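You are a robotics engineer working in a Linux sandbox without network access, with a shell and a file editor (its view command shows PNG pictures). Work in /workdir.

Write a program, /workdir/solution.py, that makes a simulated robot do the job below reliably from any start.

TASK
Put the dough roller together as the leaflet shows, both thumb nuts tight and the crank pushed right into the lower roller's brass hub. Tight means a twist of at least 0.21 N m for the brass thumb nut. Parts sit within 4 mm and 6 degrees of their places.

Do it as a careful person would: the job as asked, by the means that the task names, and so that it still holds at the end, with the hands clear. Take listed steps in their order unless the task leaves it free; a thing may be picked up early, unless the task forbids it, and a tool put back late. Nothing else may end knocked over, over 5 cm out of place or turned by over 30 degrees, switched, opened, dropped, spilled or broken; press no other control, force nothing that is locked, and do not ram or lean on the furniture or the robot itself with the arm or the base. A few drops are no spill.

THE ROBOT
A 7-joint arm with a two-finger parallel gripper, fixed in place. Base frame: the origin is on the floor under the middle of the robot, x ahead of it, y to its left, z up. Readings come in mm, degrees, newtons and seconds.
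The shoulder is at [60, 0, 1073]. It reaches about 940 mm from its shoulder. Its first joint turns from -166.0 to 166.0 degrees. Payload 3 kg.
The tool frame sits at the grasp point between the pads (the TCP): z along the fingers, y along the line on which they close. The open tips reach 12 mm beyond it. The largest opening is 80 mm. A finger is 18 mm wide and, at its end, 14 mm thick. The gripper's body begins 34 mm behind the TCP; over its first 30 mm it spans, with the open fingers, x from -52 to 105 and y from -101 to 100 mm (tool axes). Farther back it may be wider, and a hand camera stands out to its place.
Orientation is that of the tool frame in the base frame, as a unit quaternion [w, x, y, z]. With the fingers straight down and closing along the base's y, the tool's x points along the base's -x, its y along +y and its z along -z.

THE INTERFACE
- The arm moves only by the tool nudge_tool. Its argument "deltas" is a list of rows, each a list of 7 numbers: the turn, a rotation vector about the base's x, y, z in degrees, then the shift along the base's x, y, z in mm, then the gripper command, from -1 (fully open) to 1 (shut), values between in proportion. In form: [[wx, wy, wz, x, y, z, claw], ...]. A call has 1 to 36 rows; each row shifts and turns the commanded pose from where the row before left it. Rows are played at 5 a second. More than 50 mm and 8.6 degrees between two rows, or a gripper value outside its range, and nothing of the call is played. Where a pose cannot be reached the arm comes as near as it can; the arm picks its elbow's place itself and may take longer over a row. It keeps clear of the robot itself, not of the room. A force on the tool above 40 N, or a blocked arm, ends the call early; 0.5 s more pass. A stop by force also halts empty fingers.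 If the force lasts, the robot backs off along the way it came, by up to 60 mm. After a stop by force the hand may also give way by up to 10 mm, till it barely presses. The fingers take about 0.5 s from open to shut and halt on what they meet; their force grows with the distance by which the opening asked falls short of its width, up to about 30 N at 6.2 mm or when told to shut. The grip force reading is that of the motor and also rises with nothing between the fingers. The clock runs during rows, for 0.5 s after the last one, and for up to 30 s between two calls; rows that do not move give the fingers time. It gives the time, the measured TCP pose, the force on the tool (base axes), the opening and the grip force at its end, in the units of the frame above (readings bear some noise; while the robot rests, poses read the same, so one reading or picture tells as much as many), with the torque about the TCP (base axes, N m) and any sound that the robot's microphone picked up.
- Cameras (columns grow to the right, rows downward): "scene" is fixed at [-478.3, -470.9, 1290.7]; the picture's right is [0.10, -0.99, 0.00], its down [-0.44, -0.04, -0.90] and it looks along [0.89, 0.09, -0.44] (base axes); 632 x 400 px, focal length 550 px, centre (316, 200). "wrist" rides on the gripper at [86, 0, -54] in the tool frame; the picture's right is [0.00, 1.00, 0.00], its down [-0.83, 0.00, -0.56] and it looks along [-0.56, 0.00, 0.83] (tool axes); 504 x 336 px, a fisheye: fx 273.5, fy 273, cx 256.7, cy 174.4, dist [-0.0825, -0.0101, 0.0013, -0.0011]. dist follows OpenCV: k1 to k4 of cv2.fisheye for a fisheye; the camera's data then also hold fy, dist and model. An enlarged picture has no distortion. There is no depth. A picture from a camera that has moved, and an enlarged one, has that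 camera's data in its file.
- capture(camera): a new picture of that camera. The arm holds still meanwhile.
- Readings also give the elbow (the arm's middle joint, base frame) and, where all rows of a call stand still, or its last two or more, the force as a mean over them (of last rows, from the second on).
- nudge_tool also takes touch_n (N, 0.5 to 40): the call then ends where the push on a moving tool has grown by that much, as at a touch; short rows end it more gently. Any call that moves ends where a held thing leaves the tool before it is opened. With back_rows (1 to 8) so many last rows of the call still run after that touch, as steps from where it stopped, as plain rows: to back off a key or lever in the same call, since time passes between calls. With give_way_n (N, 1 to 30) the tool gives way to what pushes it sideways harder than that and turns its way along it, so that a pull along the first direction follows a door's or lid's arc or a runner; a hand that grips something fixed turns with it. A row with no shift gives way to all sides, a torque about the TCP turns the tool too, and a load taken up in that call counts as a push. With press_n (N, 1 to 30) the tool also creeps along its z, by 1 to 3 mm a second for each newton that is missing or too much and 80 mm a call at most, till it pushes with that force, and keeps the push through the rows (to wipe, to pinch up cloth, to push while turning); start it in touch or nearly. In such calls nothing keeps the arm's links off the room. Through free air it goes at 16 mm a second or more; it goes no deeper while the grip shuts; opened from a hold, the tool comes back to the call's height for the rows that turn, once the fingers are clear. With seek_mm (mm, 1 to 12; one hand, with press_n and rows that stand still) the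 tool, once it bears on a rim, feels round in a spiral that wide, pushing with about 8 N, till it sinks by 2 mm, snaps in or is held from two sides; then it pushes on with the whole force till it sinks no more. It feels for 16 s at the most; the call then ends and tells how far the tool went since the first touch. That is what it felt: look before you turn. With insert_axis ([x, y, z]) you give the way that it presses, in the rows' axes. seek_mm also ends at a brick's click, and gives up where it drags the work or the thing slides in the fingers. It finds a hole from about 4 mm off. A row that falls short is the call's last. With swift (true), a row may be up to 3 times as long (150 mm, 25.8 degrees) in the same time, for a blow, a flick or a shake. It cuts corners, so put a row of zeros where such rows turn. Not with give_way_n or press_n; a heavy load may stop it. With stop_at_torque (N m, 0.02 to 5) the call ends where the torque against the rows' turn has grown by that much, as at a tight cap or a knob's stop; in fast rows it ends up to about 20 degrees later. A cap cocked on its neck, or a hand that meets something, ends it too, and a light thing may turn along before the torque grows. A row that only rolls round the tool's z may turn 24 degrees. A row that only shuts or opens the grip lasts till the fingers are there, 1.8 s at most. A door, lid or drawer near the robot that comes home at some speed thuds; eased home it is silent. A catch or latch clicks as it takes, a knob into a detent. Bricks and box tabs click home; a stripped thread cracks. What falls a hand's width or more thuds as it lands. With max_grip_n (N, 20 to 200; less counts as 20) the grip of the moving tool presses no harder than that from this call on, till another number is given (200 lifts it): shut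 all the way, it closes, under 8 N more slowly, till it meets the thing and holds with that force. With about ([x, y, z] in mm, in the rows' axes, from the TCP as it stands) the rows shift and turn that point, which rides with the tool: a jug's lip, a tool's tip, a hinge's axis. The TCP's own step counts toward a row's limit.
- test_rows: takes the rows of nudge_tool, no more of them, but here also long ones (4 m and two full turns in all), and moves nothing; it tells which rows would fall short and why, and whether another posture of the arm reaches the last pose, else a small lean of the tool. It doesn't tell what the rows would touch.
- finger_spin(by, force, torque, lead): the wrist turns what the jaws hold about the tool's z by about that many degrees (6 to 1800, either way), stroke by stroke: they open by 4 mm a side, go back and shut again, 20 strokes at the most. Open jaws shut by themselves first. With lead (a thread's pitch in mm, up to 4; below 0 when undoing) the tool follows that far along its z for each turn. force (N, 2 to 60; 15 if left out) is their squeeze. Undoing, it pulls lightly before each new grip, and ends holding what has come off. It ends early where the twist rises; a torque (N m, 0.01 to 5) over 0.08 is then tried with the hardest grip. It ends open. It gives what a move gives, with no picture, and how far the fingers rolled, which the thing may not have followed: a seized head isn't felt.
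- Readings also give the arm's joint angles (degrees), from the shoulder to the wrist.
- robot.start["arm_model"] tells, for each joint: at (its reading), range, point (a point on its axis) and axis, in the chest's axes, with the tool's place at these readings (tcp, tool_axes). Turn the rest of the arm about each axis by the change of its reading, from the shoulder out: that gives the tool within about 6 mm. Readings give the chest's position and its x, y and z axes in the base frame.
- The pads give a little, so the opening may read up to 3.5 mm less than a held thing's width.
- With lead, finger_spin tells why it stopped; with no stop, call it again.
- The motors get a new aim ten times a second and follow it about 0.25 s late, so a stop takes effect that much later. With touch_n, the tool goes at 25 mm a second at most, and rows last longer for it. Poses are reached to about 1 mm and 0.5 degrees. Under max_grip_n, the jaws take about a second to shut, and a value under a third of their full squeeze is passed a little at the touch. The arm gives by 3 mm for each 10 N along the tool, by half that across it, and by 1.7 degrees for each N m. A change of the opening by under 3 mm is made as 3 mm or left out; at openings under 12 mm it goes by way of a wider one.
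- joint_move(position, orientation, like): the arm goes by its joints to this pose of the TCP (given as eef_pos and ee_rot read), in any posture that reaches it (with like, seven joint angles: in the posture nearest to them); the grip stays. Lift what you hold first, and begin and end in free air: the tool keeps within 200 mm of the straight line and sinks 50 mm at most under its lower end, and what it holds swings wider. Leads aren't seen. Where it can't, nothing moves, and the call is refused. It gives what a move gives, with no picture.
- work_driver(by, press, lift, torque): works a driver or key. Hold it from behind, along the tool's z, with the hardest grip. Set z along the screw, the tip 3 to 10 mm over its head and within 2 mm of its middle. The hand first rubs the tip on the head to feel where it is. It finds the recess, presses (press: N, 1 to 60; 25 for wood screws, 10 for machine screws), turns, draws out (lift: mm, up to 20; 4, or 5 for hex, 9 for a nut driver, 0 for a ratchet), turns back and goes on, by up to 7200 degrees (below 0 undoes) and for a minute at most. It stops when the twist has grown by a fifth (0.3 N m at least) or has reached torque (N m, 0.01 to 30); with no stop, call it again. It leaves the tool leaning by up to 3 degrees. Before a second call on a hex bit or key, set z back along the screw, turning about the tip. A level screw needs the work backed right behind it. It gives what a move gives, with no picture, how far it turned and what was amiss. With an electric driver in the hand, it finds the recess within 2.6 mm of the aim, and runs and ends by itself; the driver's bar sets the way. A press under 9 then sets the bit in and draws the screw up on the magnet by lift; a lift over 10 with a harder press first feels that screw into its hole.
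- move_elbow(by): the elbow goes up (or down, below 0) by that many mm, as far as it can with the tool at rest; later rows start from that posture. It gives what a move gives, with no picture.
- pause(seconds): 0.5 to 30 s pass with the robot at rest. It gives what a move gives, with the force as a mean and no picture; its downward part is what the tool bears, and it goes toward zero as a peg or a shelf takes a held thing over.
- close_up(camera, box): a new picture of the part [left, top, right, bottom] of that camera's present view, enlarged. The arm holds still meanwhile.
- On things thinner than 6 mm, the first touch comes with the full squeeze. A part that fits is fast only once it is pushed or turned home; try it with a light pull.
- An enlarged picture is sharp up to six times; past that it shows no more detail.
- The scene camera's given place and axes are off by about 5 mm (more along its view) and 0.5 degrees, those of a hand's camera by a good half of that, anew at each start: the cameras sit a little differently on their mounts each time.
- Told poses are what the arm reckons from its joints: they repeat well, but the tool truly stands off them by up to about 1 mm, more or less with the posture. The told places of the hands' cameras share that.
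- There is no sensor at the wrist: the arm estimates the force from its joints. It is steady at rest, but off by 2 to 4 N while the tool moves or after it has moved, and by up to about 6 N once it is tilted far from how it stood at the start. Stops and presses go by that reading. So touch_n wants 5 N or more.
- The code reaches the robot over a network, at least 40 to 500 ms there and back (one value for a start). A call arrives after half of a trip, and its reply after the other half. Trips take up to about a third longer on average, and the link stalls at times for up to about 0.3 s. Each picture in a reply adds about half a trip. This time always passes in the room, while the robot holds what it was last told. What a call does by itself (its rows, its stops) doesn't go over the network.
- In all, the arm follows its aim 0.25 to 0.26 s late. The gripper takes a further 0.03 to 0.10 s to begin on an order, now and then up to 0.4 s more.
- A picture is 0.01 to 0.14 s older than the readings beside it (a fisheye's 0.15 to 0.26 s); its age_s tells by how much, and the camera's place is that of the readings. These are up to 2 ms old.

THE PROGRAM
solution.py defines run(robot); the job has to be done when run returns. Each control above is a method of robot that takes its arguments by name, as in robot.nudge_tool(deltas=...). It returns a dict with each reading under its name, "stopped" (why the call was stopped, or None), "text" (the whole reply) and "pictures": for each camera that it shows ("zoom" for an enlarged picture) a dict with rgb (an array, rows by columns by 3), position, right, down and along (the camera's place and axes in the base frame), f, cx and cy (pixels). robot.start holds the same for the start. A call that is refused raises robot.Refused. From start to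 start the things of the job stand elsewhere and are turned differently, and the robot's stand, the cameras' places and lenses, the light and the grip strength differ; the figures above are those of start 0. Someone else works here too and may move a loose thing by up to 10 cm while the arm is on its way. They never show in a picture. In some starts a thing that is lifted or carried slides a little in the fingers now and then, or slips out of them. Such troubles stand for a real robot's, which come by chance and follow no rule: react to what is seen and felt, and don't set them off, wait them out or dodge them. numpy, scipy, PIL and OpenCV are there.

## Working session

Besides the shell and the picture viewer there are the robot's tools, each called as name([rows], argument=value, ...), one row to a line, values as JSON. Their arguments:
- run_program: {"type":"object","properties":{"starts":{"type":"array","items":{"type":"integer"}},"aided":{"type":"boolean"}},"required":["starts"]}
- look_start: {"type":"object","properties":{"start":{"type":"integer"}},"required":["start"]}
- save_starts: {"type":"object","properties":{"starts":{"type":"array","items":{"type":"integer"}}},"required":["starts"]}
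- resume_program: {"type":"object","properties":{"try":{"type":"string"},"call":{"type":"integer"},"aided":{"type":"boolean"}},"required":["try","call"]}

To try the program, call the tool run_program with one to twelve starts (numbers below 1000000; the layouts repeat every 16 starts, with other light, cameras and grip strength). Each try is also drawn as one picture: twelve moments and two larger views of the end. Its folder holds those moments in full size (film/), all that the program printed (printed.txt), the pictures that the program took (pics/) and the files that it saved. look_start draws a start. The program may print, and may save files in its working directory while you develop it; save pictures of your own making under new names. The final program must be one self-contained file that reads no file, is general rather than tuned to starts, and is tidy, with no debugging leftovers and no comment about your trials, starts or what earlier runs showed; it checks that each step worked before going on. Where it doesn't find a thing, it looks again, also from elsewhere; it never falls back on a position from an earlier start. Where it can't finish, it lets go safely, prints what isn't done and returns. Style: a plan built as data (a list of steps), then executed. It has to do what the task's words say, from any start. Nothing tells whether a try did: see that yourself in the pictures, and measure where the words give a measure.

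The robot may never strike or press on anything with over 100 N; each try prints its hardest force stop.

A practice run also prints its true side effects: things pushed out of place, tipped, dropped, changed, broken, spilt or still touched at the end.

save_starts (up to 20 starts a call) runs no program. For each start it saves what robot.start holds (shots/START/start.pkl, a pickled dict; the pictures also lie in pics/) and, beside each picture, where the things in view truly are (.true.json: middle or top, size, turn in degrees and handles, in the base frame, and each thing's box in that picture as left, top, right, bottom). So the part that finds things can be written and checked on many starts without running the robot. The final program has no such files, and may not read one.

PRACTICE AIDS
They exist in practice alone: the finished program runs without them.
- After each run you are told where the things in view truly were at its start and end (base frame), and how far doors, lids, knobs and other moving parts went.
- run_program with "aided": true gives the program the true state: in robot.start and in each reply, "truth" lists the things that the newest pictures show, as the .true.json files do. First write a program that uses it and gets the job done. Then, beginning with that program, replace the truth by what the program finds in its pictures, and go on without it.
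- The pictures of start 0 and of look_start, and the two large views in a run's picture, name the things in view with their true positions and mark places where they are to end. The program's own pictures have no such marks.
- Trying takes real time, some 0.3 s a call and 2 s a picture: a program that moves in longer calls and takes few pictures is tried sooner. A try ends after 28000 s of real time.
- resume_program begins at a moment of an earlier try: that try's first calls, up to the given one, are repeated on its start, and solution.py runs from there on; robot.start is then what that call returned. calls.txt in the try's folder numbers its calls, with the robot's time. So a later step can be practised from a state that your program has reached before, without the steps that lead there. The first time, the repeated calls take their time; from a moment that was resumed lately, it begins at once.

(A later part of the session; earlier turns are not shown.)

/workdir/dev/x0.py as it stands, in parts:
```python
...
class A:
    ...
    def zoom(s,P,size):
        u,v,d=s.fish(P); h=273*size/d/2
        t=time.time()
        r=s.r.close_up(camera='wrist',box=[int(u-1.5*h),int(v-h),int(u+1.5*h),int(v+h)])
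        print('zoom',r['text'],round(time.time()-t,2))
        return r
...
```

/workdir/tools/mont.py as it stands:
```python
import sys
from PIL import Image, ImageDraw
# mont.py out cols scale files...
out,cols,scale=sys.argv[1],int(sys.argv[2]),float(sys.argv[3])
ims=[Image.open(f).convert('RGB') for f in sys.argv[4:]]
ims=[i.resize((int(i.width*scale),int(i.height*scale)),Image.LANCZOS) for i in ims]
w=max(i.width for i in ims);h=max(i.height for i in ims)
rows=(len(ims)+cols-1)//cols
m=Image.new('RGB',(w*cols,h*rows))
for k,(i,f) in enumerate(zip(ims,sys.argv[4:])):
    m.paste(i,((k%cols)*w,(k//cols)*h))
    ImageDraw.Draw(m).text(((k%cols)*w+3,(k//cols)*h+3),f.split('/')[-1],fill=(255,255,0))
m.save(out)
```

```bash
cd /workdir && for s in 0 1 2 4 5 6 7 8 11; do echo "=== $s"; grep -E "FORCED|TRUTH|fallen|TROUBLE|inspect|stop #" runs/044_start$s/log.txt | cut -c1-200 | awk '!(/TRUTH/ && seen[$0]++)' | grep -v "TRUTH.* 763\.\] in" | head -40; done
```

```text
=== 0
 262   FORCED DROP flour pan row 27 at [ 440.5 -406.5  967.5] in frame [ 41.5 -18.3 227. ]
 270   TROUBLE #57 insert the flour pan slipped out of the fingers
1036   TRUTH steel flour pan [386.0, -491.0, 786.0] in frame [141.5  -7.6  45.4] [148.0, 110.0, 20.0] -45.0
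1036   fallen? #92 flour pan
1088   fallen #105 [144.5   1.3  82.1] [144.8 -46.7 154.2] [140.1 -41.  106.2]
1111   inspect #111 flour pan [ 391.  -498.9  822.7]
1129     inspect flour pan o8 sup 0.22 n 1019 d [ 10.    0.1 -20.1  12.  -20.5  -7.7] at [ 382.  -494.4  802.6] 143 up [0. 0. 1.]
1129   inspected False [ 378.  -494.3  793.5   30.1    9.   142.4]
1129   inspect #117 flour pan [ 353.4 -468.8  894.7]
1156     inspect flour pan o9 sup 0.23 n 1016 d [ 12.2   1.2 -24.8  22.3 -10.3  -4.1] at [ 364.  -474.8  869.9] -41 up [0. 0. 1.]
1156   inspected False [ 367.7 -472.9  860.8   18.5  -16.9  -38.9]
1156   inspect #125 flour pan [ 360.9 -468.8  846.7]
1180     inspect flour pan o10 sup 0.19 n 960 d [ 17.6  -5.4 -23.1 -22.   22.8   6.4] at [ 377.8 -476.2  823.6] -5 up [-0. -0.  1.]
1180   inspected False [ 373.8 -479.6  815.1  -20.6   24.    -0.1]
1229   TROUBLE #132 put_in no flour pan is to be seen
1303   TRUTH steel flour pan [386.0, -491.0, 786.0] in frame [141.6  -7.4  44.4] [148.0, 110.0, 20.0] -45.0
1303   fallen? #163 flour pan
1397   fallen #176 [144.5   1.6  82. ] [142.4 -19.6  98. ] [132.9  -8.   58. ]
1432   inspect #182 flour pan [ 391.  -498.9  823.6]
1464     inspect flour pan o15 sup 0.26 n 925 d [ 10.2   0.6 -18.1  13.4 -18.2  -7.9] at [ 381.7 -494.8  805.5] 142 up [0. 0. 1.]
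1464   inspected False [ 377.9 -495.1  796.3   27.5   11.5  142.4]
1464   inspect #190 flour pan [ 376.  -483.8  839.6]
1497     inspect flour pan o16 sup 0.33 n 1067 d [ 12.7  -7.5 -18.6 -22.4  10.1  -5.8] at [ 382.  -497.4  821. ] -43 up [-0. -0.  1.]
1497   inspected False [ 378.3 -499.3  811.9  -18.7   16.7  -40.5]
1497   inspect #196 flour pan [ 391.  -483.8  799.6]
1536     inspect flour pan o17 sup 0.22 n 961 d [ -8.9   4.8 -11.5  24.1 -17.6  -8.5] at [ 382.7 -478.   788.1] -19 up [0. 0. 1.]
1536   inspected False [ 386.4 -474.6  779.5   23.1  -19.   -15. ]
1736   TROUBLE #204 put_in no flour pan is to be seen
1845   TRUTH steel flour pan [386.0, -491.0, 786.0] in frame [141.5  -7.4  45.8] [148.0, 110.0, 20.0] -45.0
1845   fallen? #240 flour pan
1947   fallen #253 [143.5  -9.1  90. ] [140.3 -40.9 106. ] [132.9  -8.1  58. ]
1979   inspect #259 flour pan [ 383.4 -491.4  830.1]
2015     inspect flour pan o22 sup 0.22 n 1000 d [ -0.6   1.2 -15.4 -21.9  19.4  -6.6] at [ 383.3 -490.1  814.7] -36 up [-0. -0.  1.]
2015   inspected False [ 378.7 -491.7  806.   -17.3   24.1  -31.8]
2015   inspect #267 flour pan [ 360.8 -468.8  846.1]
2050     inspect flour pan o23 sup 0.17 n 970 d [ 17.5  -4.3 -21.1 -19.8  21.6   6.6] at [ 377.7 -475.1  825.1] -4 up [-0. -0.  1.]
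2050   inspected False [ 373.9 -478.2  816.4  -18.5   22.7    0.1]
2050   inspect #273 flour pan [ 390.9 -483.9  798.1]
2086     inspect flour pan o24 sup 0.22 n 953 d [ -8.4   4.6 -16.3  21.6 -19.9  -8.8] at [ 383.1 -478.3  781.8] -19 up [0. 0. 1.]
2086   inspected False [ 387.1 -475.5  773.1   20.4  -21.2  -15.3]
=== 1
1014   FORCED DROP bearing block row 27 at [476.4 338.7 962. ] in frame [ 85.  -0. 222.]
1026   TROUBLE #86 insert the bearing block slipped out of the fingers
1098   TRUTH cream bearing block [252.0, 303.0, 763.0] in frame [ -90.6 -144.3   22.6] [25.0, 32.0, 47.0] 172.0
1098   TRUTH cream bearing block [154.0, 306.0, 763.0] in frame [-176.6 -191.4   22.6] [25.0, 32.0, 47.0] 19.0
1098   TRUTH cream bearing block [293.0, 260.0, 763.0] in frame [ -33.5 -160.5   22.5] [25.0, 32.0, 47.0] 80.0
1098   TRUTH cream bearing block [476.0, 339.0, 814.0] in frame [84.1  0.3 73.9] [25.0, 32.0, 47.0] -30.0
1098   fallen? #119 bearing block
1123   fallen #128 [88.6 15.  39.3] [ 59.1   1.9 119.3] [86.5 -5.  71.3]
1258     stop #168 ommanded pose now lies on the row's line, as far along as the tool got [427.0, 368.6, 857.0] F [-0.1, 0.6, -3.5] gap 44.2
1261     stop #169 ommanded pose now lies on the row's line, as far along as the tool got [426.7, 368.9, 854.8] F [0.0, 1.9, -2.3] gap 44.2
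1288     stop #180 ommanded pose now lies on the row's line, as far along as the tool got [427.3, 367.6, 833.2] F [0.4, 0.6, -2.3] gap 44.2
1398     stop #211 ommanded pose now lies on the row's line, as far along as the tool got [476.4, 338.7, 880.6] F [0.7, 1.4, 0.6] gap 24.8
1431   FORCED DROP bearing block row 16 at [272.3 398.2 988.3] in frame [-121.1  -52.7  248.3]
1438     stop #230  heard: thud, thud [329.9, 425.2, 988.3] F [-0.1, -0.6, 1.1] gap 0.0
1439   TROUBLE #231 insert the bearing block slipped out of the fingers
1540   TRUTH cream bearing block [330.0, 425.0, 814.0] in frame [-85.3   0.3  74. ] [25.0, 32.0, 47.0] 150.0
1540   TRUTH cream bearing block [-130.0, 122.0, 62.0] in frame [-328.4 -492.3 -679.1] [25.0, 32.0, 47.0] -114.0
1540   TRUTH cream bearing block [477.0, 339.0, 861.0] in frame [ 85.    0.7 120.9] [25.0, 32.0, 47.0] -31.0
1540   TRUTH cream bearing block [477.0, 339.0, 814.0] in frame [85.   0.8 73.9] [25.0, 32.0, 47.0] -30.0
1540   fallen? #261 bearing block
1586   fallen #270 [-36.6 -40.4  87.3] [-40.7 -33.4  63.3] [-40.1 -42.5 119.3]
1620   inspect #276 bearing block [351.3 365.2 827.4]
1851     inspect bearing block o30 sup 0.26 n 1500 d [-10.2  -1.9 -17.1 -17.9 -56.5 -29.9] at [341.1 363.3 810.3] -32 up [ 1. -0.  1.]
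2019     inspect bearing block o31 sup 0.28 n 1500 d [ -9.6  -2.3 -17.5  33.2  -8.7 143.4] at [341.6 363.  809.9] 149 up [-1.  0.  0.]
2208     inspect bearing block o32 sup 0.23 n 1470 d [  -6.5   -0.7  -17.4   30.2  -55.3 -108. ] at [344.7 364.6 810. ] -119 up [ 0.  1. -1.]
2320     inspect bearing block o33 sup 0.26 n 1285 d [ -9.    2.1 -13.6   0.7  22.7 -24.5] at [342.3 367.4 813.8] 154 up [ 0. -0. -1.]
2320   inspected False [359.  351.4 799.8 -79.6  24.9 127.6]
2320   inspect #282 bearing block [351.3 373.2 803.4]
2457     inspect bearing block o34 sup 0.33 n 1500 d [ -9.7  -1.2 -13.9 -15.1 -49.4 -24.2] at [341.5 372.1 789.4] -24 up [ 1. -0.  1.]
2550     inspect bearing block o35 sup 0.37 n 1490 d [-13.2   2.3 -14.8 -68.4  22.  137.3] at [338.  375.5 788.6] -32 up [-1.  0. -1.]
2636     inspect bearing block o36 sup 0.36 n 1329 d [ -2.7   5.5  -2.9 -46.2  16.4 144.3] at [348.6 378.7 800.4] 152 up [-1.  1. -0.]
2717     inspect bearing block o37 sup 0.39 n 1402 d [-16.    3.8 -17.8   5.   30.7 -29.6] at [335.3 377.  785.6] 149 up [ 1. -0. -1.]
2717   inspected False [ 346.1  372.1  805.5  -39.1 -144.3   -6.6]
2717   inspect #289 bearing block [347.3 365.2 859.4]
2806     inspect bearing block o38 sup 0.26 n 1500 d [-15.7  11.2 -14.8  33.1   4.2 153.2] at [331.6 376.5 844.6] 155 up [0. 0. 1.]
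2864     inspect bearing block o39 sup 0.27 n 1426 d [ 13.   16.1  -0.1  13.1 -34.3 -35.7] at [360.3 381.3 859.3] 2 up [-1.  0.  0.]
2916     inspect bearing block o40 sup 0.24 n 1319 d [ 16.1  11.9   3.2 -73.5 -14.9 -99.9] at [363.4 377.2 862.5] -93 up [1. 0. 0.]
2962     inspect bearing block o41 sup 0.34 n 1500 d [-15.1   8.2 -14.8   6.8  17.8 -30.3] at [332.1 373.4 844.6] 150 up [ 0.  0. -1.]
2962   inspected False [ 338.2  369.   866.6  -42.8 -156.4   -9.6]
3031   TROUBLE #299 take the bearing block is not where it was
=== 2
 300     stop #58 ommanded pose now lies on the row's line, as far along as the tool got [394.9, 485.3, 782.0] F [0.4, 0.0, 1.4] gap 2.6
1075   TROUBLE #96 take the bearing block is not where it was
1150   fallen? #129 bearing block
1172   fallen #138 [42.3 31.1 71.2] [ 39.5  28.3 103.2] [48.  25.5 39.2]
1189   inspect #144 bearing block [465.5 533.1 811.5]
1253     inspect bearing block o18 sup 0.34 n 1500 d [ -0.    5.8 -11.1  56.4 -41.2 126.6] at [465.5 538.9 800.4] 150 up [ 1. -0.  1.]
1337     inspect bearing block o19 sup 0.33 n 1500 d [  7.6 -10.5 -16.5 -30.  -26.1  36.3] at [473.1 522.5 795. ] -30 up [-1. -1.  0.]
1469     inspect bearing block o20 sup 0.35 n 1500 d [ 1.8  4.5 -2.7 58.9  8.2 51.4] at [467.3 537.6 808.8] 47 up [ 0.  1. -1.]
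1627     inspect bearing block o21 sup 0.33 n 1500 d [  8.7  -1.  -13.5 -30.5 -22.9  31.5] at [474.2 532.1 798. ] -143 up [-0. -1. -1.]
1627   inspected False [453.9 542.4 827.1 140.5  54.   39.1]
1627   inspect #150 bearing block [461.5 533.1 843.5]
1850     inspect bearing block o22 sup 0.26 n 1500 d [  5.7  -5.8 -12.6  21.7 -28.2 -39.1] at [467.2 527.2 830.9] -45 up [0. 0. 1.]
2016     inspect bearing block o23 sup 0.28 n 1500 d [   7.2  -17.2  -12.8   52.1   25.9 -100.4] at [468.7 515.8 830.7] 62 up [-1.  0. -1.]
2173     inspect bearing block o24 sup 0.32 n 1500 d [-11.    7.6   8.8   6.2 -22.4  43.5] at [450.5 540.6 852.3] 45 up [0. 1. 0.]
2324     inspect bearing block o25 sup 0.26 n 1500 d [  6.   -9.9  -2.9  -8.8 -37.   50.9] at [467.5 523.2 840.6] -121 up [-0. -0. -1.]
2324   inspected False [434.5 557.4 851.3  90.   16.7  52.3]
2324   inspect #157 bearing block [465.5 525.1 779.5]
2459     inspect bearing block o26 sup 0.25 n 1410 d [ 15.5  -4.1  -8.8  35.7  60.7 125. ] at [481.  520.9 770.8] 134 up [0. 1. 1.]
2544     inspect bearing block o27 sup 0.34 n 1166 d [ 15.4  12.4 -14.3 -12.9 -26.  133.1] at [480.9 537.5 765.2] 41 up [-1. -0. -0.]
2619     inspect bearing block o28 sup 0.40 n 1310 d [ 16.8  12.9 -15.4 -23.8  59.9  40.1] at [482.3 538.  764.1] 46 up [-1.  0. -0.]
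2688     inspect bearing block o29 sup 0.27 n 1258 d [ 15.1  -0.7  -0.7  11.4 -10.7  38.4] at [480.6 524.4 778.8] -142 up [-0.  0. -1.]
2688   inspected False [466.1 554.5 764.3  53.9  73.3 -14.5]
2790   FORCED DROP bearing block row 18 at [353.7 601.3 988.9] in frame [-85.   -0.  248.5]
2800   TROUBLE #179 insert the bearing block slipped out of the fingers
2872   TRUTH cream bearing block [347.0, 599.0, 913.0] in frame [-87.9  -6.3 172.5] [25.0, 32.0, 47.0] -41.0
2872   TRUTH cream bearing block [474.0, 481.0, 814.0] in frame [85.4  0.4 73.5] [25.0, 32.0, 47.0] 135.0
2872   TRUTH cream bearing block [389.0, 732.0, 763.0] in frame [-152.4  117.4   22.5] [25.0, 32.0, 47.0] -64.0
2872   TRUTH cream bearing block [477.0, 669.0, 763.0] in frame [-45.6 135.3  22.5] [25.0, 32.0, 47.0] 2.0
2872   fallen? #208 bearing block
2897   fallen #217 [-79.2  -5.9 183. ] [-84.9 -17.2 207. ] [-87.7  -3.  159. ]
2921   inspect #223 bearing block [353.4 593.2 923.5]
2977     inspect bearing block o35 sup 0.94 n 1500 d [ -6.5   6.5 -10.2 -19.9 -24.5 138. ] at [346.9 599.7 913.4] 139 up [-0. -0.  1.]
3020     inspect bearing block o36 sup 0.57 n 1500 d [ -5.8   5.1  -8.4  78.5 -54.3 132.2] at [347.6 598.3 915.1] 135 up [-0. -0.  1.]
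3052     inspect bearing block o37 sup 0.93 n 1500 d [ -6.5   6.5 -10.2 -66.6  17.2 -40.7] at [346.9 599.6 913.4] -41 up [0. 0. 1.]
3108     inspect bearing block o38 sup 0.39 n 1473 d [ -0.7   5.5 -16.9 -34.  -18.7 133.9] at [352.6 598.7 906.7] -46 up [ 0. -0. -1.]
3108   inspected True [355.1 604.6 892.2 -19.9 -24.5 138. ]
3256     stop #273 ommanded pose now lies on the row's line, as far along as the tool got [432.4, 522.5, 833.5] F [1.2, -0.6, -2.1] gap 44.2
3339     stop #313 ommanded pose now lies on the row's line, as far along as the tool got [473.2, 481.4, 880.9] F [0.9, -0.9, 0.3] gap 24.8
3380     stop #334 ommanded pose now lies on the row's line, as far along as the tool got [690.3, 95.0, 787.9] F [1.1, -0.6, 1.2] gap 23.1
3424     stop #353 ommanded pose now lies on the row's line, as far along as the tool got [353.6, 601.5, 880.2] F [1.9, -0.6, 2.4] gap 24.8
=== 4
 257     stop #61 ommanded pose now lies on the row's line, as far along as the tool got [352.3, 495.9, 787.1] F [-0.3, -0.9, 0.9] gap 2.7
 258     stop #62 ommanded pose now lies on the row's line, as far along as the tool got [352.2, 495.9, 787.1] F [0.1, -0.1, 0.6] gap 2.7
 624   TROUBLE #91 take the bearing block is not where it was
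1097   fallen? #121 bearing block
1119   fallen #130
1377   FORCED DROP bearing block row 18 at [311.9 548.5 988.7] in frame [-63.7 -58.5 248.5]
1385     stop #211  heard: thud [380.5, 506.0, 988.6] F [-0.2, 1.5, -1.7] gap 0.0
1387   TROUBLE #212 insert the bearing block slipped out of the fingers
1463   TRUTH cream bearing block [349.0, 599.0, 814.0] in frame [-85.6   0.2  73.9] [25.0, 32.0, 47.0] -57.0
1463   TRUTH cream bearing block [442.0, 457.0, 814.0] in frame [84.2 -0.1 73.8] [25.0, 32.0, 47.0] -57.0
1463   TRUTH cream bearing block [238.0, 381.0, 756.0] in frame [  35.6 -212.3   15.8] [25.0, 32.0, 47.0] -82.0
1463   TRUTH cream bearing block [81.0, 636.0, 763.0] in frame [-263.7 -203.4   23. ] [25.0, 32.0, 47.0] -105.0
1463   fallen? #240 bearing block
1498   fallen #249 [-26.3 -40.1 111.4] [-53.1 -22.5  23.4] [-15.4 -23.4  23.4]
1529   inspect #256 bearing block [347.9 527.4 851.5]
1773     inspect bearing block o28 sup 0.24 n 1500 d [ -2.6  14.7 -11.2  -6.6  33.2 -45.7] at [345.2 542.  840.3] -52 up [-0. -0.  1.]
1976     inspect bearing block o29 sup 0.30 n 1497 d [ 15.1  15.1   6.3  15.5  -5.6 -56.3] at [363.  542.4 857.8] 42 up [-1.  0. -0.]
2160     inspect bearing block o30 sup 0.28 n 1500 d [-12.8  15.4  -2.8   6.9  32.1  28.5] at [335.1 542.8 848.7] 33 up [-0.  1. -0.]
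2341     inspect bearing block o31 sup 0.30 n 1464 d [  3.4  15.1  13.3  19.7 -22.4  35.5] at [351.3 542.5 864.9] -147 up [-0.  0. -1.]
2341   inspected False [350.1 561.7 858.7  55.2  76.  -31.4]
2341   inspect #262 bearing block [347.9 559.4 763.5]
2473     inspect bearing block o32 sup 0.49 n 426 d [-16.4   4.7 -11.5 -62.2  37.3 116.4] at [331.5 564.  752. ] 136 up [-1.  0.  1.]
2569     inspect bearing block o33 sup 0.79 n 290 d [-16.8  12.9 -16.2  63.   27.7  28.9] at [331.1 572.3 747.3] 130 up [-0.  1. -0.]
2647     inspect bearing block o34 sup 0.79 n 285 d [-16.1  13.8 -16.4 -21.6  16.1 124.6] at [331.8 573.2 747.1] 127 up [-0.  1. -0.]
2714     inspect bearing block o35 sup 0.46 n 696 d [-15.   12.7  -6.9 -30.5  17.1 119.9] at [332.8 572.1 756.6] -57 up [ 0.  0. -1.]
2714   inspected False [312.8 558.3 750.   28.4 104.4  76.4]
2714   inspect #268 bearing block [367.9 527.4 763.5]
2796     inspect bearing block o36 sup 0.39 n 327 d [-18.6 -16.9 -15.3  35.5  22.1 -43.7] at [349.3 510.5 748.2] -38 up [-1.  0.  1.]
2834     inspect bearing block o37 sup 0.51 n 247 d [-16.9 -16.  -14.7  14.4 -56.3 -77. ] at [351.  511.3 748.8] -27 up [-1.  1.  0.]
2889     inspect bearing block o38 sup 0.44 n 338 d [-17.1 -16.4 -13.8 -48.5   9.7 -84.3] at [350.8 511.  749.7] -81 up [0. 1. 1.]
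2930     inspect bearing block o39 sup 0.53 n 143 d [ -14.1  -11.9  -18.8   59.9  -54.  -149.2] at [353.8 515.5 744.8] 27 up [ 1.  1. -1.]
2930   inspected False [338.2 526.9 757.6 132.1  13.6  53. ]
3022     stop #289 ommanded pose now lies on the row's line, as far along as the tool got [442.5, 456.6, 880.5] F [-0.6, 1.0, 1.0] gap 25.1
3070     stop #306 ommanded pose now lies on the row's line, as far along as the tool got [75.4, 602.8, 761.6] F [1.3, -1.0, 3.6] gap 24.8
3168     stop #340 ommanded pose now lies on the row's line, as far along as the tool got [395.8, 527.3, 881.9] F [-1.8, 0.4, -0.7] gap 44.4
< truncated lines 160-207 >
... 440.7  21.9] [25.0, 32.0, 47.0] -143.0
1138   TRUTH cream bearing block [535.0, 581.0, 763.0] in frame [164.2  42.4  22. ] [25.0, 32.0, 47.0] 54.0
1138   fallen? #131 bearing block
1163   fallen #140 [-13.3 -27.5  79. ] [-33.2 -29.   63. ]
1177   inspect #146 bearing block [470.9 401.5 820.3]
1240     inspect bearing block o13 sup 0.24 n 1372 d [  15.2  -11.9   -5.9  -75.9  -23.5 -108.7] at [486.  389.5 814.5] -112 up [ 1. -0.  0.]
1333     inspect bearing block o14 sup 0.31 n 1483 d [ 11.9 -13.6 -16.9 -14.4  50.   48.6] at [482.8 387.9 803.4] -138 up [-1.  0. -1.]
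1436     inspect bearing block o15 sup 0.28 n 1495 d [ 13.1 -14.8 -15.2  -3.6   9.5 -45.4] at [483.9 386.7 805.1] -46 up [-0.  1.  0.]
1590     inspect bearing block o16 sup 0.33 n 1491 d [   9.6  -16.3  -16.6   60.8   37.2 -122.1] at [480.5 385.2 803.7] 37 up [ 1. -0. -1.]
1590   inspected False [ 468.9  369.6  816.4 -127.3  -51.6  -63.4]
1590   inspect #152 bearing block [458.9 385.5 804.3]
1823     inspect bearing block o17 sup 0.29 n 1500 d [  3.2 -16.5 -17.4  52.7 -20.2 -40.1] at [462.  369.  786.9] -43 up [-0.  1.  1.]
1977     inspect bearing block o18 sup 0.25 n 1500 d [   9.7  -13.8    1.8  -40.   -23.2 -125.5] at [468.6 371.7 806.1] -125 up [-1.  0.  1.]
2126     inspect bearing block o19 sup 0.32 n 1416 d [ -12.7  -16.9  -17.7   59.7   39.4 -122.6] at [446.1 368.6 786.7] -145 up [-1.  1.  0.]
2282     inspect bearing block o20 sup 0.29 n 1435 d [  1.5 -14.6 -17.   24.6 -50.6  39. ] at [460.3 370.9 787.3] -141 up [-1.  0. -1.]
2282   inspected False [463.3 353.5 782.7 -89.3  68.4 133.1]
2538     stop #215 ommanded pose now lies on the row's line, as far along as the tool got [475.2, 449.6, 833.0] F [0.0, 1.3, -3.4] gap 44.3
2634     stop #246 ommanded pose now lies on the row's line, as far along as the tool got [516.2, 493.3, 880.9] F [-1.4, 1.6, 0.2] gap 24.8
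2685   TROUBLE #265 insert the bearing block can't be fitted the way it is held
2706     stop #268 ommanded pose now lies on the row's line, as far along as the tool got [165.7, 619.9, 783.0] F [-0.1, 2.2, -0.2] gap 24.8
2788   TRUTH cream bearing block [403.0, 366.0, 814.0] in frame [-84.5   0.3  72.9] [25.0, 32.0, 47.0] -131.0
2788   TRUTH cream bearing block [515.0, 495.0, 814.0] in frame [86.3  0.9 73.1] [25.0, 32.0, 47.0] -131.0
2788   TRUTH cream bearing block [515.0, 494.0, 861.0] in frame [ 85.5   0.2 120.1] [25.0, 32.0, 47.0] -131.0
2788   TRUTH cream bearing block [166.0, 621.0, 763.0] in frame [-48.5 346.5  22. ] [25.0, 32.0, 47.0] 29.0
2788   fallen? #300 bearing block
2812   fallen #309
2902     stop #330 ommanded pose now lies on the row's line, as far along as the tool got [403.3, 365.9, 882.5] F [0.4, 1.3, 0.3] gap 24.8
2929   FORCED DROP plain roller row 20 at [459.3 429.2 977.2] in frame [ -0.1  -0.5 236.3]
2938   TROUBLE #346 insert the plain roller slipped out of the fingers
3003   TRUTH plain roller [466.0, 427.0, 895.0] in frame [  2.7  -7.1 154.1] [202.0, 45.0, 45.0] -136.0
3003   fallen? #372 plain roller
3050   fallen #381 [ 28.8  -7.9 190.7] [ 22.6 -13.4 166.7] [ 79.1  36.  190.8]
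3080   inspect #387 plain roller [483.8 446.2 931.6]
3101     inspect plain roller o45 sup 0.30 n 818 d [ -9.6  -6.8 -10.5   0.6 -16.9  -5. ] at [482.4 434.5 921.1] 43 up [0. 0. 1.]
3101   inspected False [482.4 434.5 921.1   7.6 -15.6  42.4]
=== 7
 570     stop #59 ommanded pose now lies on the row's line, as far along as the tool got [389.9, 393.1, 782.6] F [-1.4, -1.1, 1.2] gap 2.6
1119   FORCED DROP bearing block row 12 at [382.4 456.  989.8] in frame [-52.3  87.7 248.5]
1124     stop #119  heard: thud [293.7, 425.2, 990.3] F [0.0, 1.0, -1.1] gap 0.0
1125   TROUBLE #120 insert the bearing block slipped out of the fingers
1187   TRUTH cream bearing block [309.0, 202.0, 763.0] in frame [  97.9 -129.9   22.1] [25.0, 32.0, 47.0] 164.0
1187   TRUTH cream bearing block [383.0, 586.0, 753.0] in frame [-152.6  170.4   12. ] [25.0, 32.0, 47.0] 5.0
1187   TRUTH cream bearing block [219.0, 290.0, 763.0] in frame [ -27.2 -143.9   22.1] [25.0, 32.0, 47.0] -180.0
1187   TRUTH cream bearing block [401.0, 294.0, 814.0] in frame [84.9 -0.5 73.1] [25.0, 32.0, 47.0] 129.0
1187   fallen? #148 bearing block
1206   fallen #157 [-92.4 -43.4 207.2] [ 39.7 -27.3  39.3] [-40.8 -18.3  71.2]
1223   inspect #163 bearing block [255.7 404.  948.2]
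1328     inspect bearing block o14 sup 0.32 n 1500 d [  7.1  15.3   9.6  11.3 -28.  -42.3] at [262.8 419.3 957.8] -47 up [0. 0. 1.]
1443     inspect bearing block o15 sup 0.29 n 1500 d [  2.5 -12.4   4.  -56.1  35.7 -18.6] at [258.2 391.6 952.2] -133 up [-0. -1. -0.]
1608     inspect bearing block o16 sup 0.34 n 1500 d [  15.1    6.1   13.2   42.   -27.6 -127.8] at [270.7 410.1 961.3] -128 up [-0.  1. -1.]
1789     inspect bearing block o17 sup 0.30 n 1500 d [   6.5   13.8   15.4   29.9  -14.6 -133.5] at [262.2 417.9 963.6] 47 up [ 0.  0. -1.]
1789   inspected False [ 282.9  394.7  973.7   79.8 -129.6  -83.5]
1789   inspect #169 bearing block [351.7 312.  780.2]
1971     inspect bearing block o18 sup 0.39 n 1376 d [ -1.  -17.5  -5.4  62.7 -29.7 114.5] at [350.6 294.5 774.8] 126 up [1. 0. 1.]
2124     inspect bearing block o19 sup 0.42 n 1366 d [ -1.8 -17.2  -2.9 -10.6 -25.6 -53.1] at [349.8 294.8 777.2] -50 up [-1.  0.  0.]
2286     inspect bearing block o20 sup 0.41 n 1500 d [  5.1 -14.2  10.3 -12.7 -39.8 -53. ] at [356.8 297.9 790.5] -58 up [ 1.  1. -0.]
2373     inspect bearing block o21 sup 0.51 n 604 d [ -0.1 -13.2 -21.1  28.4  46.9 -36.6] at [351.5 298.8 759.1] 148 up [ 1.  0. -1.]
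2373   inspected False [ 363.3  284.3  772.8  -44.1 -122.3  -34.2]
2373   inspect #176 bearing block [307.7 380.  812.2]
2487     inspect bearing block o22 sup 0.27 n 1500 d [-14.4  15.5 -13.3  52.  -20.  -53.4] at [293.2 395.5 798.9] -55 up [-0.  1.  1.]
2568     inspect bearing block o23 sup 0.28 n 1500 d [-15.   14.5  17.3   5.5  13.3  35.3] at [292.7 394.5 829.5] 175 up [-1.  0. -0.]
2631     inspect bearing block o24 sup 0.24 n 1500 d [-16.5   2.5 -15.2 -31.8 -46.4 -49.7] at [291.2 382.5 796.9] -49 up [1. 1. 0.]
2703     inspect bearing block o25 sup 0.29 n 1391 d [ -16.1    5.6   -6.3  -51.1   -7.7 -153.3] at [291.6 385.6 805.9] 20 up [-1. -0. -1.]
2703   inspected False [304.7 389.9 824.5 163.5  27.7 -54.5]
2799     stop #199 ommanded pose now lies on the row's line, as far along as the tool got [292.2, 425.4, 938.9] F [0.1, -1.1, 0.7] gap 24.9
2866     stop #226 ommanded pose now lies on the row's line, as far along as the tool got [364.8, 339.5, 833.0] F [-0.5, -0.5, -3.6] gap 44.4
2953     stop #256 ommanded pose now lies on the row's line, as far along as the tool got [401.4, 294.5, 881.4] F [-0.4, -0.6, 0.7] gap 24.9
2956     stop #257 ommanded pose now lies on the row's line, as far along as the tool got [401.7, 294.5, 881.4] F [0.1, -0.8, 2.9] gap 24.9
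3014     stop #279 ommanded pose now lies on the row's line, as far along as the tool got [757.1, 25.0, 769.4] F [-0.7, 1.0, 0.5] gap 31.0
3046     stop #295 ommanded pose now lies on the row's line, as far along as the tool got [746.0, 30.3, 762.4] F [-2.4, -1.5, 0.7] gap 31.2
3083     stop #308 ommanded pose now lies on the row's line, as far along as the tool got [741.0, -3.2, 761.9] F [-1.4, -0.8, 1.3] gap 31.5
3147     stop #331 ommanded pose now lies on the row's line, as far along as the tool got [293.8, 426.4, 881.5] F [0.1, 0.4, 1.5] gap 24.9
3246   FORCED DROP pressure pad row 25 at [401.4 294.  969.5] in frame [ 85.    0.  228.5]
3255   TROUBLE #376 insert the pressure pad slipped out of the fingers
3322   TRUTH black pressure pad [145.0, 388.0, 748.0] in frame [-149.7 -139.2    7.1] [25.0, 32.0, 16.0] 154.0
3322   TRUTH black pressure pad [367.0, 323.0, 907.0] in frame [ 41.   -8.4 166.2] [25.0, 32.0, 16.0] -45.0
=== 8
 258     stop #61 ommanded pose now lies on the row's line, as far along as the tool got [392.4, 409.8, 782.2] F [0.0, 0.8, 1.3] gap 2.6
1138   FORCED DROP drive roller row 27 at [399.6 487.3 976.1] in frame [ 51.   -7.8 236.3]
1146   TROUBLE #130 insert the drive roller slipped out of the fingers
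1208   TRUTH drive roller [440.0, 475.0, 848.0] in frame [ 13.5 -27.3 108.3] [227.0, 45.0, 45.0] 133.0
1208   fallen? #160 drive roller
1240   fallen #169 [ -7.7  -9.1 166.6] [-21.1  -9.  190.6] [ -7.8 -22.4 142.6]
1265   inspect #176 drive roller [442.3 447.1 906.3]
1283     inspect drive roller o21 sup 0.33 n 939 d [  0.1   2.6 -25.    0.8 -18.8  -3.1] at [440.1 445.8 881.2] 121 up [0. 0. 1.]
1283   inspected False [446.2 435.5 877.2  20.6  -9.8 119.7]
1283   inspect #182 drive roller [451.7 437.7 930.3]
1306     inspect drive roller o22 sup 0.30 n 1111 d [ 16.1  12.9 -17.9   0.   -0.   -8.6] at [432.  443.8 912.4] 115 up [0. 0. 1.]
1306   inspected False [437.4 432.4 912.4   0.   -0.  115.5]
1306   inspect #188 drive roller [451.7 456.5 882.3]
1334     inspect drive roller o23 sup 0.38 n 907 d [ 12.5  -1.7 -23.6  -2.4 -29.6   6.3] at [446.1 467.8 858.7] 132 up [ 0. -0.  1.]
1334   inspected False [453.4 459.6 852.6  31.3 -20.  127.1]
1417   TROUBLE #196 put_in no drive roller is to be seen
1503   TRUTH drive roller [440.0, 475.0, 848.0] in frame [ 13.8 -27.2 108.2] [227.0, 45.0, 45.0] 133.0
1503   fallen? #223 drive roller
1578   fallen #232 [-14.4 -15.7 166.5] [-21.1  -9.  190.5] [ -7.8 -22.4 142.5]
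1623   inspect #239 drive roller [452.  447.  906.3]
1647     inspect drive roller o28 sup 0.31 n 923 d [  4.3   7.3 -25.   -0.2 -19.1  -1.1] at [443.5 446.5 881.3] 123 up [ 0. -0.  1.]
1648   inspected False [450.  436.5 877.2  20.4 -11.1 121.6]
1648   inspect #245 drive roller [452.  437.6 930.3]
1677     inspect drive roller o29 sup 0.29 n 1110 d [ 16.3  12.7 -17.1  -0.    0.4  -8.3] at [432.3 443.9 913.2] 116 up [-0. -0.  1.]
1677   inspected False [437.8 432.6 913.3  -0.4   0.2 115.9]
1677   inspect #251 drive roller [452.  456.4 882.3]
1709     inspect drive roller o30 sup 0.39 n 905 d [ 11.1   2.9 -23.2  -1.3 -28.7   2.5] at [443.3 464.  859.1] 127 up [ 0. -0.  1.]
1709   inspected False [450.  455.2 853.   30.5 -18.  123.5]
1842   TROUBLE #257 put_in no drive roller is to be seen
1928   TRUTH drive roller [440.0, 475.0, 848.0] in frame [ 13.6 -27.4 108.2] [227.0, 45.0, 45.0] 133.0
1928   fallen? #287 drive roller
1992   fallen #296 [ -7.7  -9.  174.5] [ -7.8 -22.4 150.5] [ -0.9  -2.4 198.5]
2031   inspect #303 drive roller [442.3 447.  914.3]
2055     inspect drive roller o35 sup 0.30 n 1013 d [ 15.9  -1.4 -16.4  -1.5 -19.    7.1] at [434.5 460.9 897.9] 132 up [ 0. -0.  1.]
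2055   inspected False [442.5 452.  893.8  20.2 -12.8 129.9]
2055   inspect #309 drive roller [451.7 456.4 890.3]
2085     inspect drive roller o36 sup 0.32 n 915 d [ 10.2  -1.4 -28.1  -2.6 -28.    5.2] at [447.2 465.6 862.2] 130 up [ 0. -0.  1.]
2085   inspected False [454.5 457.1 856.3  29.3 -19.1 126.3]
2085   inspect #315 drive roller [432.9 447.  938.3]
2113     inspect drive roller o37 sup 0.27 n 1115 d [  0.7 -12.6 -21.6   0.   -4.4   0.4] at [442.9 454.6 916.7] 125 up [ 0. -0.  1.]
=== 11
 257     stop #52 ommanded pose now lies on the row's line, as far along as the tool got [674.7, 4.9, 787.9] F [-1.5, 0.1, -0.5] gap 23.1
1188   FORCED DROP bearing block row 21 at [405.9 397.3 980.1] in frame [-85.   -0.  239.5]
1197   TROUBLE #139 insert the bearing block slipped out of the fingers
1257   TRUTH cream bearing block [537.0, 506.0, 814.0] in frame [85.4  0.7 73.9] [25.0, 32.0, 47.0] -140.0
1257   TRUTH cream bearing block [276.0, 531.0, 763.0] in frame [-100.2  185.9   22.9] [25.0, 32.0, 47.0] -170.0
1257   TRUTH cream bearing block [675.0, 6.0, 763.0] in frame [-125.8 -473.    22.1] [25.0, 32.0, 47.0] -120.0
1257   TRUTH cream bearing block [408.0, 395.0, 911.0] in frame [-84.8  -3.2 170.7] [25.0, 32.0, 47.0] 40.0
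1257   fallen? #168 bearing block
1280   fallen #177 [-82.1  -5.4 207.5] [-85.1  -2.8 175.5] [-85.1  -2.8 143.5]
1297   inspect #183 bearing block [411.5 395.1 947.8]
1450     inspect bearing block o17 sup 0.26 n 1500 d [  -9.2   -1.   -14.4   15.4   -8.1 -134.3] at [402.3 394.1 933.4] -134 up [-0.  0.  1.]
1609     inspect bearing block o18 sup 0.29 n 1370 d [ -8.9 -12.6 -15.6   0.3  36.4  44. ] at [402.6 382.5 932.2] -158 up [-1.  0. -1.]
1787     inspect bearing block o19 sup 0.33 n 1500 d [ -6.8  -9.6 -14.4  28.   39.6 126. ] at [404.7 385.5 933.3] 130 up [ 0.  1. -1.]
1958     inspect bearing block o20 sup 0.30 n 1500 d [ -10.1  -12.6  -15.1   72.1   40.  -128.8] at [401.5 382.5 932.7] 18 up [ 1. -0. -0.]
1958   inspected False [391.8 372.5 947.6  67.4 133.   69.4]
1958   inspect #189 bearing block [407.5 395.1 915.8]
2143     inspect bearing block o21 sup 0.89 n 1500 d [ 1.2 -0.7 -4.5 11.6  4.2 39.3] at [408.7 394.4 911.3] 39 up [0. 0. 1.]
2310     inspect bearing block o22 sup 0.37 n 1500 d [ -2.3  -5.1  -2.6  34.2 -60.7  30.1] at [405.2 390.  913.2] 47 up [-0.  0.  1.]
2397     inspect bearing block o23 sup 0.40 n 1500 d [ -1.8   2.1  -2.2 -62.6 -25.1  36.4] at [405.7 397.1 913.6] 42 up [0. 0. 1.]
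2490     inspect bearing block o24 sup 0.60 n 1497 d [  -0.7    1.7  -18.6   -5.    15.4 -139.9] at [406.8 396.8 897.1] 39 up [ 0. -0. -1.]
2490   inspected True [405.6 398.2 888.6  11.6   4.2  39.3]
2621     stop #215 ommanded pose now lies on the row's line, as far along as the tool got [406.5, 397.1, 892.3] F [0.3, -0.1, 0.3] gap 24.9
2826     stop #279 ommanded pose now lies on the row's line, as far along as the tool got [538.1, 505.2, 881.5] F [-0.4, -1.1, 0.5] gap 24.9
2902     stop #308 ommanded pose now lies on the row's line, as far along as the tool got [406.8, 397.0, 880.8] F [-0.3, -1.2, 1.9] gap 24.9
2912   inspect #313 plain roller [344.5 719.7 768.2]
2938     inspect plain roller o40 sup 0.56 n 819 d [ -0.6   4.2 -12.   -0.   -0.4   2.7] at [341.1 717.2 768.2] 121 up [ 0. -0.  1.]
2938   inspected True [341.1 717.2 768.2   0.4  -0.3 121. ]
2967   FORCED DROP plain roller row 19 at [471.8 450.9 950. ] in frame [ -0.   -0.5 209.8]
2975   TROUBLE #336 insert the plain roller slipped out of the fingers
3051   TRUTH plain roller [472.0, 452.0, 877.0] in frame [  1.    0.  136.5] [202.0, 45.0, 45.0] -140.0
3051   fallen? #364 plain roller
3100   fallen #372 [ 23.5   2.1 166.6] [43.6 39.8 54.7] [-53.5   0.5 166.6]
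3256     stop #419 ommanded pose now lies on the row's line, as far along as the tool got [179.6, 503.5, 756.1] F [0.6, -2.3, -0.1] gap 31.0
3394     stop #478 e held thing left the tool; the commanded pose is now the measured one [658.9, 158.8, 773.4] F [1.5, -0.6, -3.8] gap 0.0
3394   TROUBLE #478 take the thumb nut slipped out of the fingers
3466   TRUTH plain roller [471.0, 451.0, 877.0] in frame [ -0.3   0.  136.4] [202.0, 45.0, 45.0] -141.0
3466   fallen? #509 thumb nut
3486   fallen #517
3541     stop #534 ommanded pose now lies on the row's line, as far along as the tool got [520.3, 525.8, 930.8] F [0.4, -1.5, -1.1] gap 29.3
3571   FORCED DROP thumb nut row 12 at [444.7 324.2 967.5] in frame [-101.2  -81.4  226.7]
```

```bash
cd /workdir && python - <<'EOF'
from PIL import Image; import glob, collections
print(collections.Counter(Image.open(f).size for f in glob.glob('runs/044_start8/pics/*zoom.png')).most_common(6))
EOF
free -m; grep -E "FORCED|fallen #|TROUBLE" runs/044_start5/log.txt runs/044_start4/log.txt | cut -c15-150; grep -A400 "FORCED DROP thumb" runs/044_start7/log.txt | grep -vE "fit |stop #|joint_move|detect|TRUTH|refine|measure_frame" | cut -c1-150 | head -50
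```

```text
[((504, 504), 81)]
               total        used        free      shared  buff/cache   available
Mem:            3984         386        3536          13         302        3598
Swap:              0           0           0
5/log.txt: 290   FORCED DROP flour pan row 38 at [369.8 420.5 923.5] in frame [ -0.   53.7 183. ]
5/log.txt: 557   TROUBLE #56 insert the flour pan slipped out of the fingers
5/log.txt:1073   fallen #104 [ 0.1 -0.  50. ] [-21.2   0.3  26. ] [ 5.3 -5.4 74. ]
5/log.txt:1537   FORCED DROP bearing block row 23 at [254.6 451.1 988.7] in frame [-104.    -4.6  248.5]
5/log.txt:1544   TROUBLE #259 insert the bearing block slipped out of the fingers
5/log.txt:1663   fallen #298
5/log.txt:2057   FORCED DROP bridge plate row 18 at [366.1 335.4 971.8] in frame [ 56.6 -10.  231.4]
5/log.txt:2064   TROUBLE #417 insert the bridge plate slipped out of the fingers
5/log.txt:2250   fallen #457 [ 72.6 -13.2 171.5] [ 66.5 -19.1 195.5] [ 36.3 -12.6 155.6]
4/log.txt: 624   TROUBLE #91 take the bearing block is not where it was
4/log.txt:1119   fallen #130
4/log.txt:1377   FORCED DROP bearing block row 18 at [311.9 548.5 988.7] in frame [-63.7 -58.5 248.5]
4/log.txt:1387   TROUBLE #212 insert the bearing block slipped out of the fingers
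4/log.txt:1498   fallen #249 [-26.3 -40.1 111.4] [-53.1 -22.5  23.4] [-15.4 -23.4  23.4]
4/log.txt:3274   FORCED DROP pressure pad row 24 at [349.2 598.5 924.7] in frame [-85.   -0.  184.5]
4/log.txt:3283   TROUBLE #391 insert the pressure pad slipped out of the fingers
4/log.txt:3374   fallen #433 [-86.4  -0.6 159.8] [-79.9   9.5  87.8] [-94.1  -5.1 135.8]
4/log.txt:3521   TROUBLE #501 insert the thumb nut slipped out of the fingers
4/log.txt:3611   fallen #541
3682   FORCED DROP thumb nut row 15 at [429.  279.4 967.7] in frame [113.7  11.9 227.1]
3690   TROUBLE #538 insert the thumb nut slipped out of the fingers
3690   look_again
3778   surveyed #567
3778   fallen? #567 thumb nut
3805   fallen #576
3811   inspect #576 thumb nut [595.3 437.1 749.2]
3835     inspect thumb nut o81 sup 0.61 n 390 d [ -0.    0.9 -12.6  -0.3 -25.7 163.4] at [595.3 438.1 748.8] 166 up [ 0. -0.  1.]
3838     inspect thumb nut o82 sup 0.47 n 688 d [   3.6    0.7  -13.9   30.5  -32.3 -159.6] at [599.  437.8 753.4] -39 up [-1.  0. -0.]
3841     inspect thumb nut o83 sup 0.97 n 552 d [ -0.2  -1.1 -12.8   0.    0.2  41.2] at [595.2 436.  748.5] -139 up [ 0.  0. -1.]
3841   inspected True [ 595.2  436.   756.9   63.2 -168.3   -0.1]
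3842   take thumb nut [595.2 436.  748.5] cost 15.0 open 39.93594455048063 lean 0
3854     sight thumb nut o84 sup 0.99 n 184 d [ 0.2  0.  -0.  -0.   0.  48.2] at [595.4 436.  748.5] -91 up [ 0.  0. -1.]
3854   took False gap 40.0
3855   TROUBLE #586 put_in the hand can't get at the thumb nut
3855   look_again
3921   surveyed #613
3921   fallen? #613 thumb nut
3946   fallen #622
3952   take thumb nut [595.3 436.9 749.2] cost 15.0 open 40.768326548234946 lean 0
3963     sight thumb nut o86 sup 1.00 n 184 d [-0.2 -1.1 -0.1 -0.   0.  62. ] at [595.1 435.8 749.1] 104 up [-0. -0. -1.]
3974   took True gap 23.8
3974   put_down
3986   TROUBLE #638 put_down the thumb nut slipped out of the fingers
3986   look_again
4053   surveyed #668
4053   fallen? #668 thumb nut
4075   fallen #677
4082   take thumb nut [613.  200.  749.1] cost 8 open 44.8 lean 55
4094     sight thumb nut o88 sup 0.96 n 176 d [ -0.1  -0.6  -0.2   0.   -0.  -55.2] at [612.9 199.4 749. ] 70 up [ 0.  0. -1.]
4103   took True gap 27.7
4103   put_down
4118   take thumb nut [574.2  47.2 755.3] cost 5 open 44.8 lean 55
4124     sight thumb nut o89 sup 0.59 n 147 d [ 7.3 -3.9 -0.   0.   0.  -0.5] at [581.5  43.3 755.2] 160 up [-1.  0. -0.]
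4124     sight thumb nut o90 sup 0.43 n 128 d [ 5.9  2.2 -0.   0.   0.  -0. ] at [580.1  49.4 749.4] 0 up [-0.  0.  1.]
4124     sight thumb nut o91 sup 0.61 n 147 d [ 4.3 -1.9 -0.  -0.   0.  57.9] at [578.5  45.3 755.3] -140 up [-1.  0. -0.]
4124     sight thumb nut o92 sup 0.42 n 176 d [ 6.1  1.9 -0.   0.   0.  27.2] at [580.3  49.1 749.4] -153 up [ 0.  0. -1.]
4124   took False gap 44.7
4124   inspect #698 thumb nut [574.2  47.2 755.3]
4139     inspect thumb nut o93 sup 0.37 n 388 d [  6.4   1.   -8.2  33.2  -3.1 -81.1] at [580.6  48.2 753.2] -79 up [-0.  0.  1.]
4141     inspect thumb nut o94 sup 0.75 n 607 d [  3.7  -2.3 -12.2  24.5  15.   59.5] at [577.9  44.8 755.1] 152 up [-1.  0. -0.]
4143     inspect thumb nut o95 sup 0.41 n 552 d [  5.2  -0.3  -5.9 -18.7 -27.1 141.2] at [579.4  46.8 755.5] -37 up [ 0. -0. -1.]
4143   inspected True [573.8  37.5 755.1 -28.2  94.   67.8]
4143   take thumb nut [577.9  44.8 755.1] cost 5 open 44.8 lean 56
4152     sight thumb nut o96 sup 0.63 n 144 d [ 0.5 -0.  -0.  -0.   0.  -0.7] at [578.4  44.8 755. ] 151 up [-1.  0. -0.]
4152     sight thumb nut o97 sup 0.40 n 128 d [   2.     4.3   -0.    -0.    -0.  -124.4] at [579.9  49.1 749.4] -124 up [0. 0. 1.]
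4152     sight thumb nut o98 sup 0.61 n 147 d [ 0.6  0.4 -0.  -0.   0.  57.9] at [578.5  45.3 755.3] -117 up [-1. -0. -0.]
4152     sight thumb nut o99 sup 0.42 n 176 d [   2.9    3.8   -0.    -0.    -0.  -124.4] at [580.8  48.6 749.4] 56 up [-0.  0. -1.]
4157   TROUBLE #711 take the fingers met something on their way to the thumb nut
4158 END
```

```bash
cd /workdir/runs/044_start7 && python ../../tools/mont.py /tmp/m.png 3 0.8 o094* o096*jpg o098*jpg 2>&1 | tail -1; ls o094* o096*; tail -12 log.txt | cut -c1-220 | grep stop; tail -8 calls.txt
```

```text
PIL.UnidentifiedImageError: cannot identify image file 'o094.pkl'
o094.pkl
o094_inspect_thumb_nut.jpg
o096.pkl
o096_sight_thumb_nut.jpg
4155     stop #710 earm on something outside); the commanded pose is now the measured one [586.7, 57.6, 797.6] F [0.4, 1.8, -0.7] gap 44.7
705 2116.0 s nudge_tool
706 2122.2 s nudge_tool
707 2122.9 s close_up
708 2125.0 s nudge_tool
709 2126.3 s nudge_tool
710 2128.8 s nudge_tool
711 2130.4 s nudge_tool
712 2133.5 s nudge_tool
```

```bash
cd /workdir/runs/044_start7 && python ../../tools/mont.py /tmp/m.png 2 0.9 o094*jpg o096*jpg $(ls film/*.png | tail -2); ls film | tail -3
```

```text
09_1567s.png
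10_1842s.png
11_2134s.png
```

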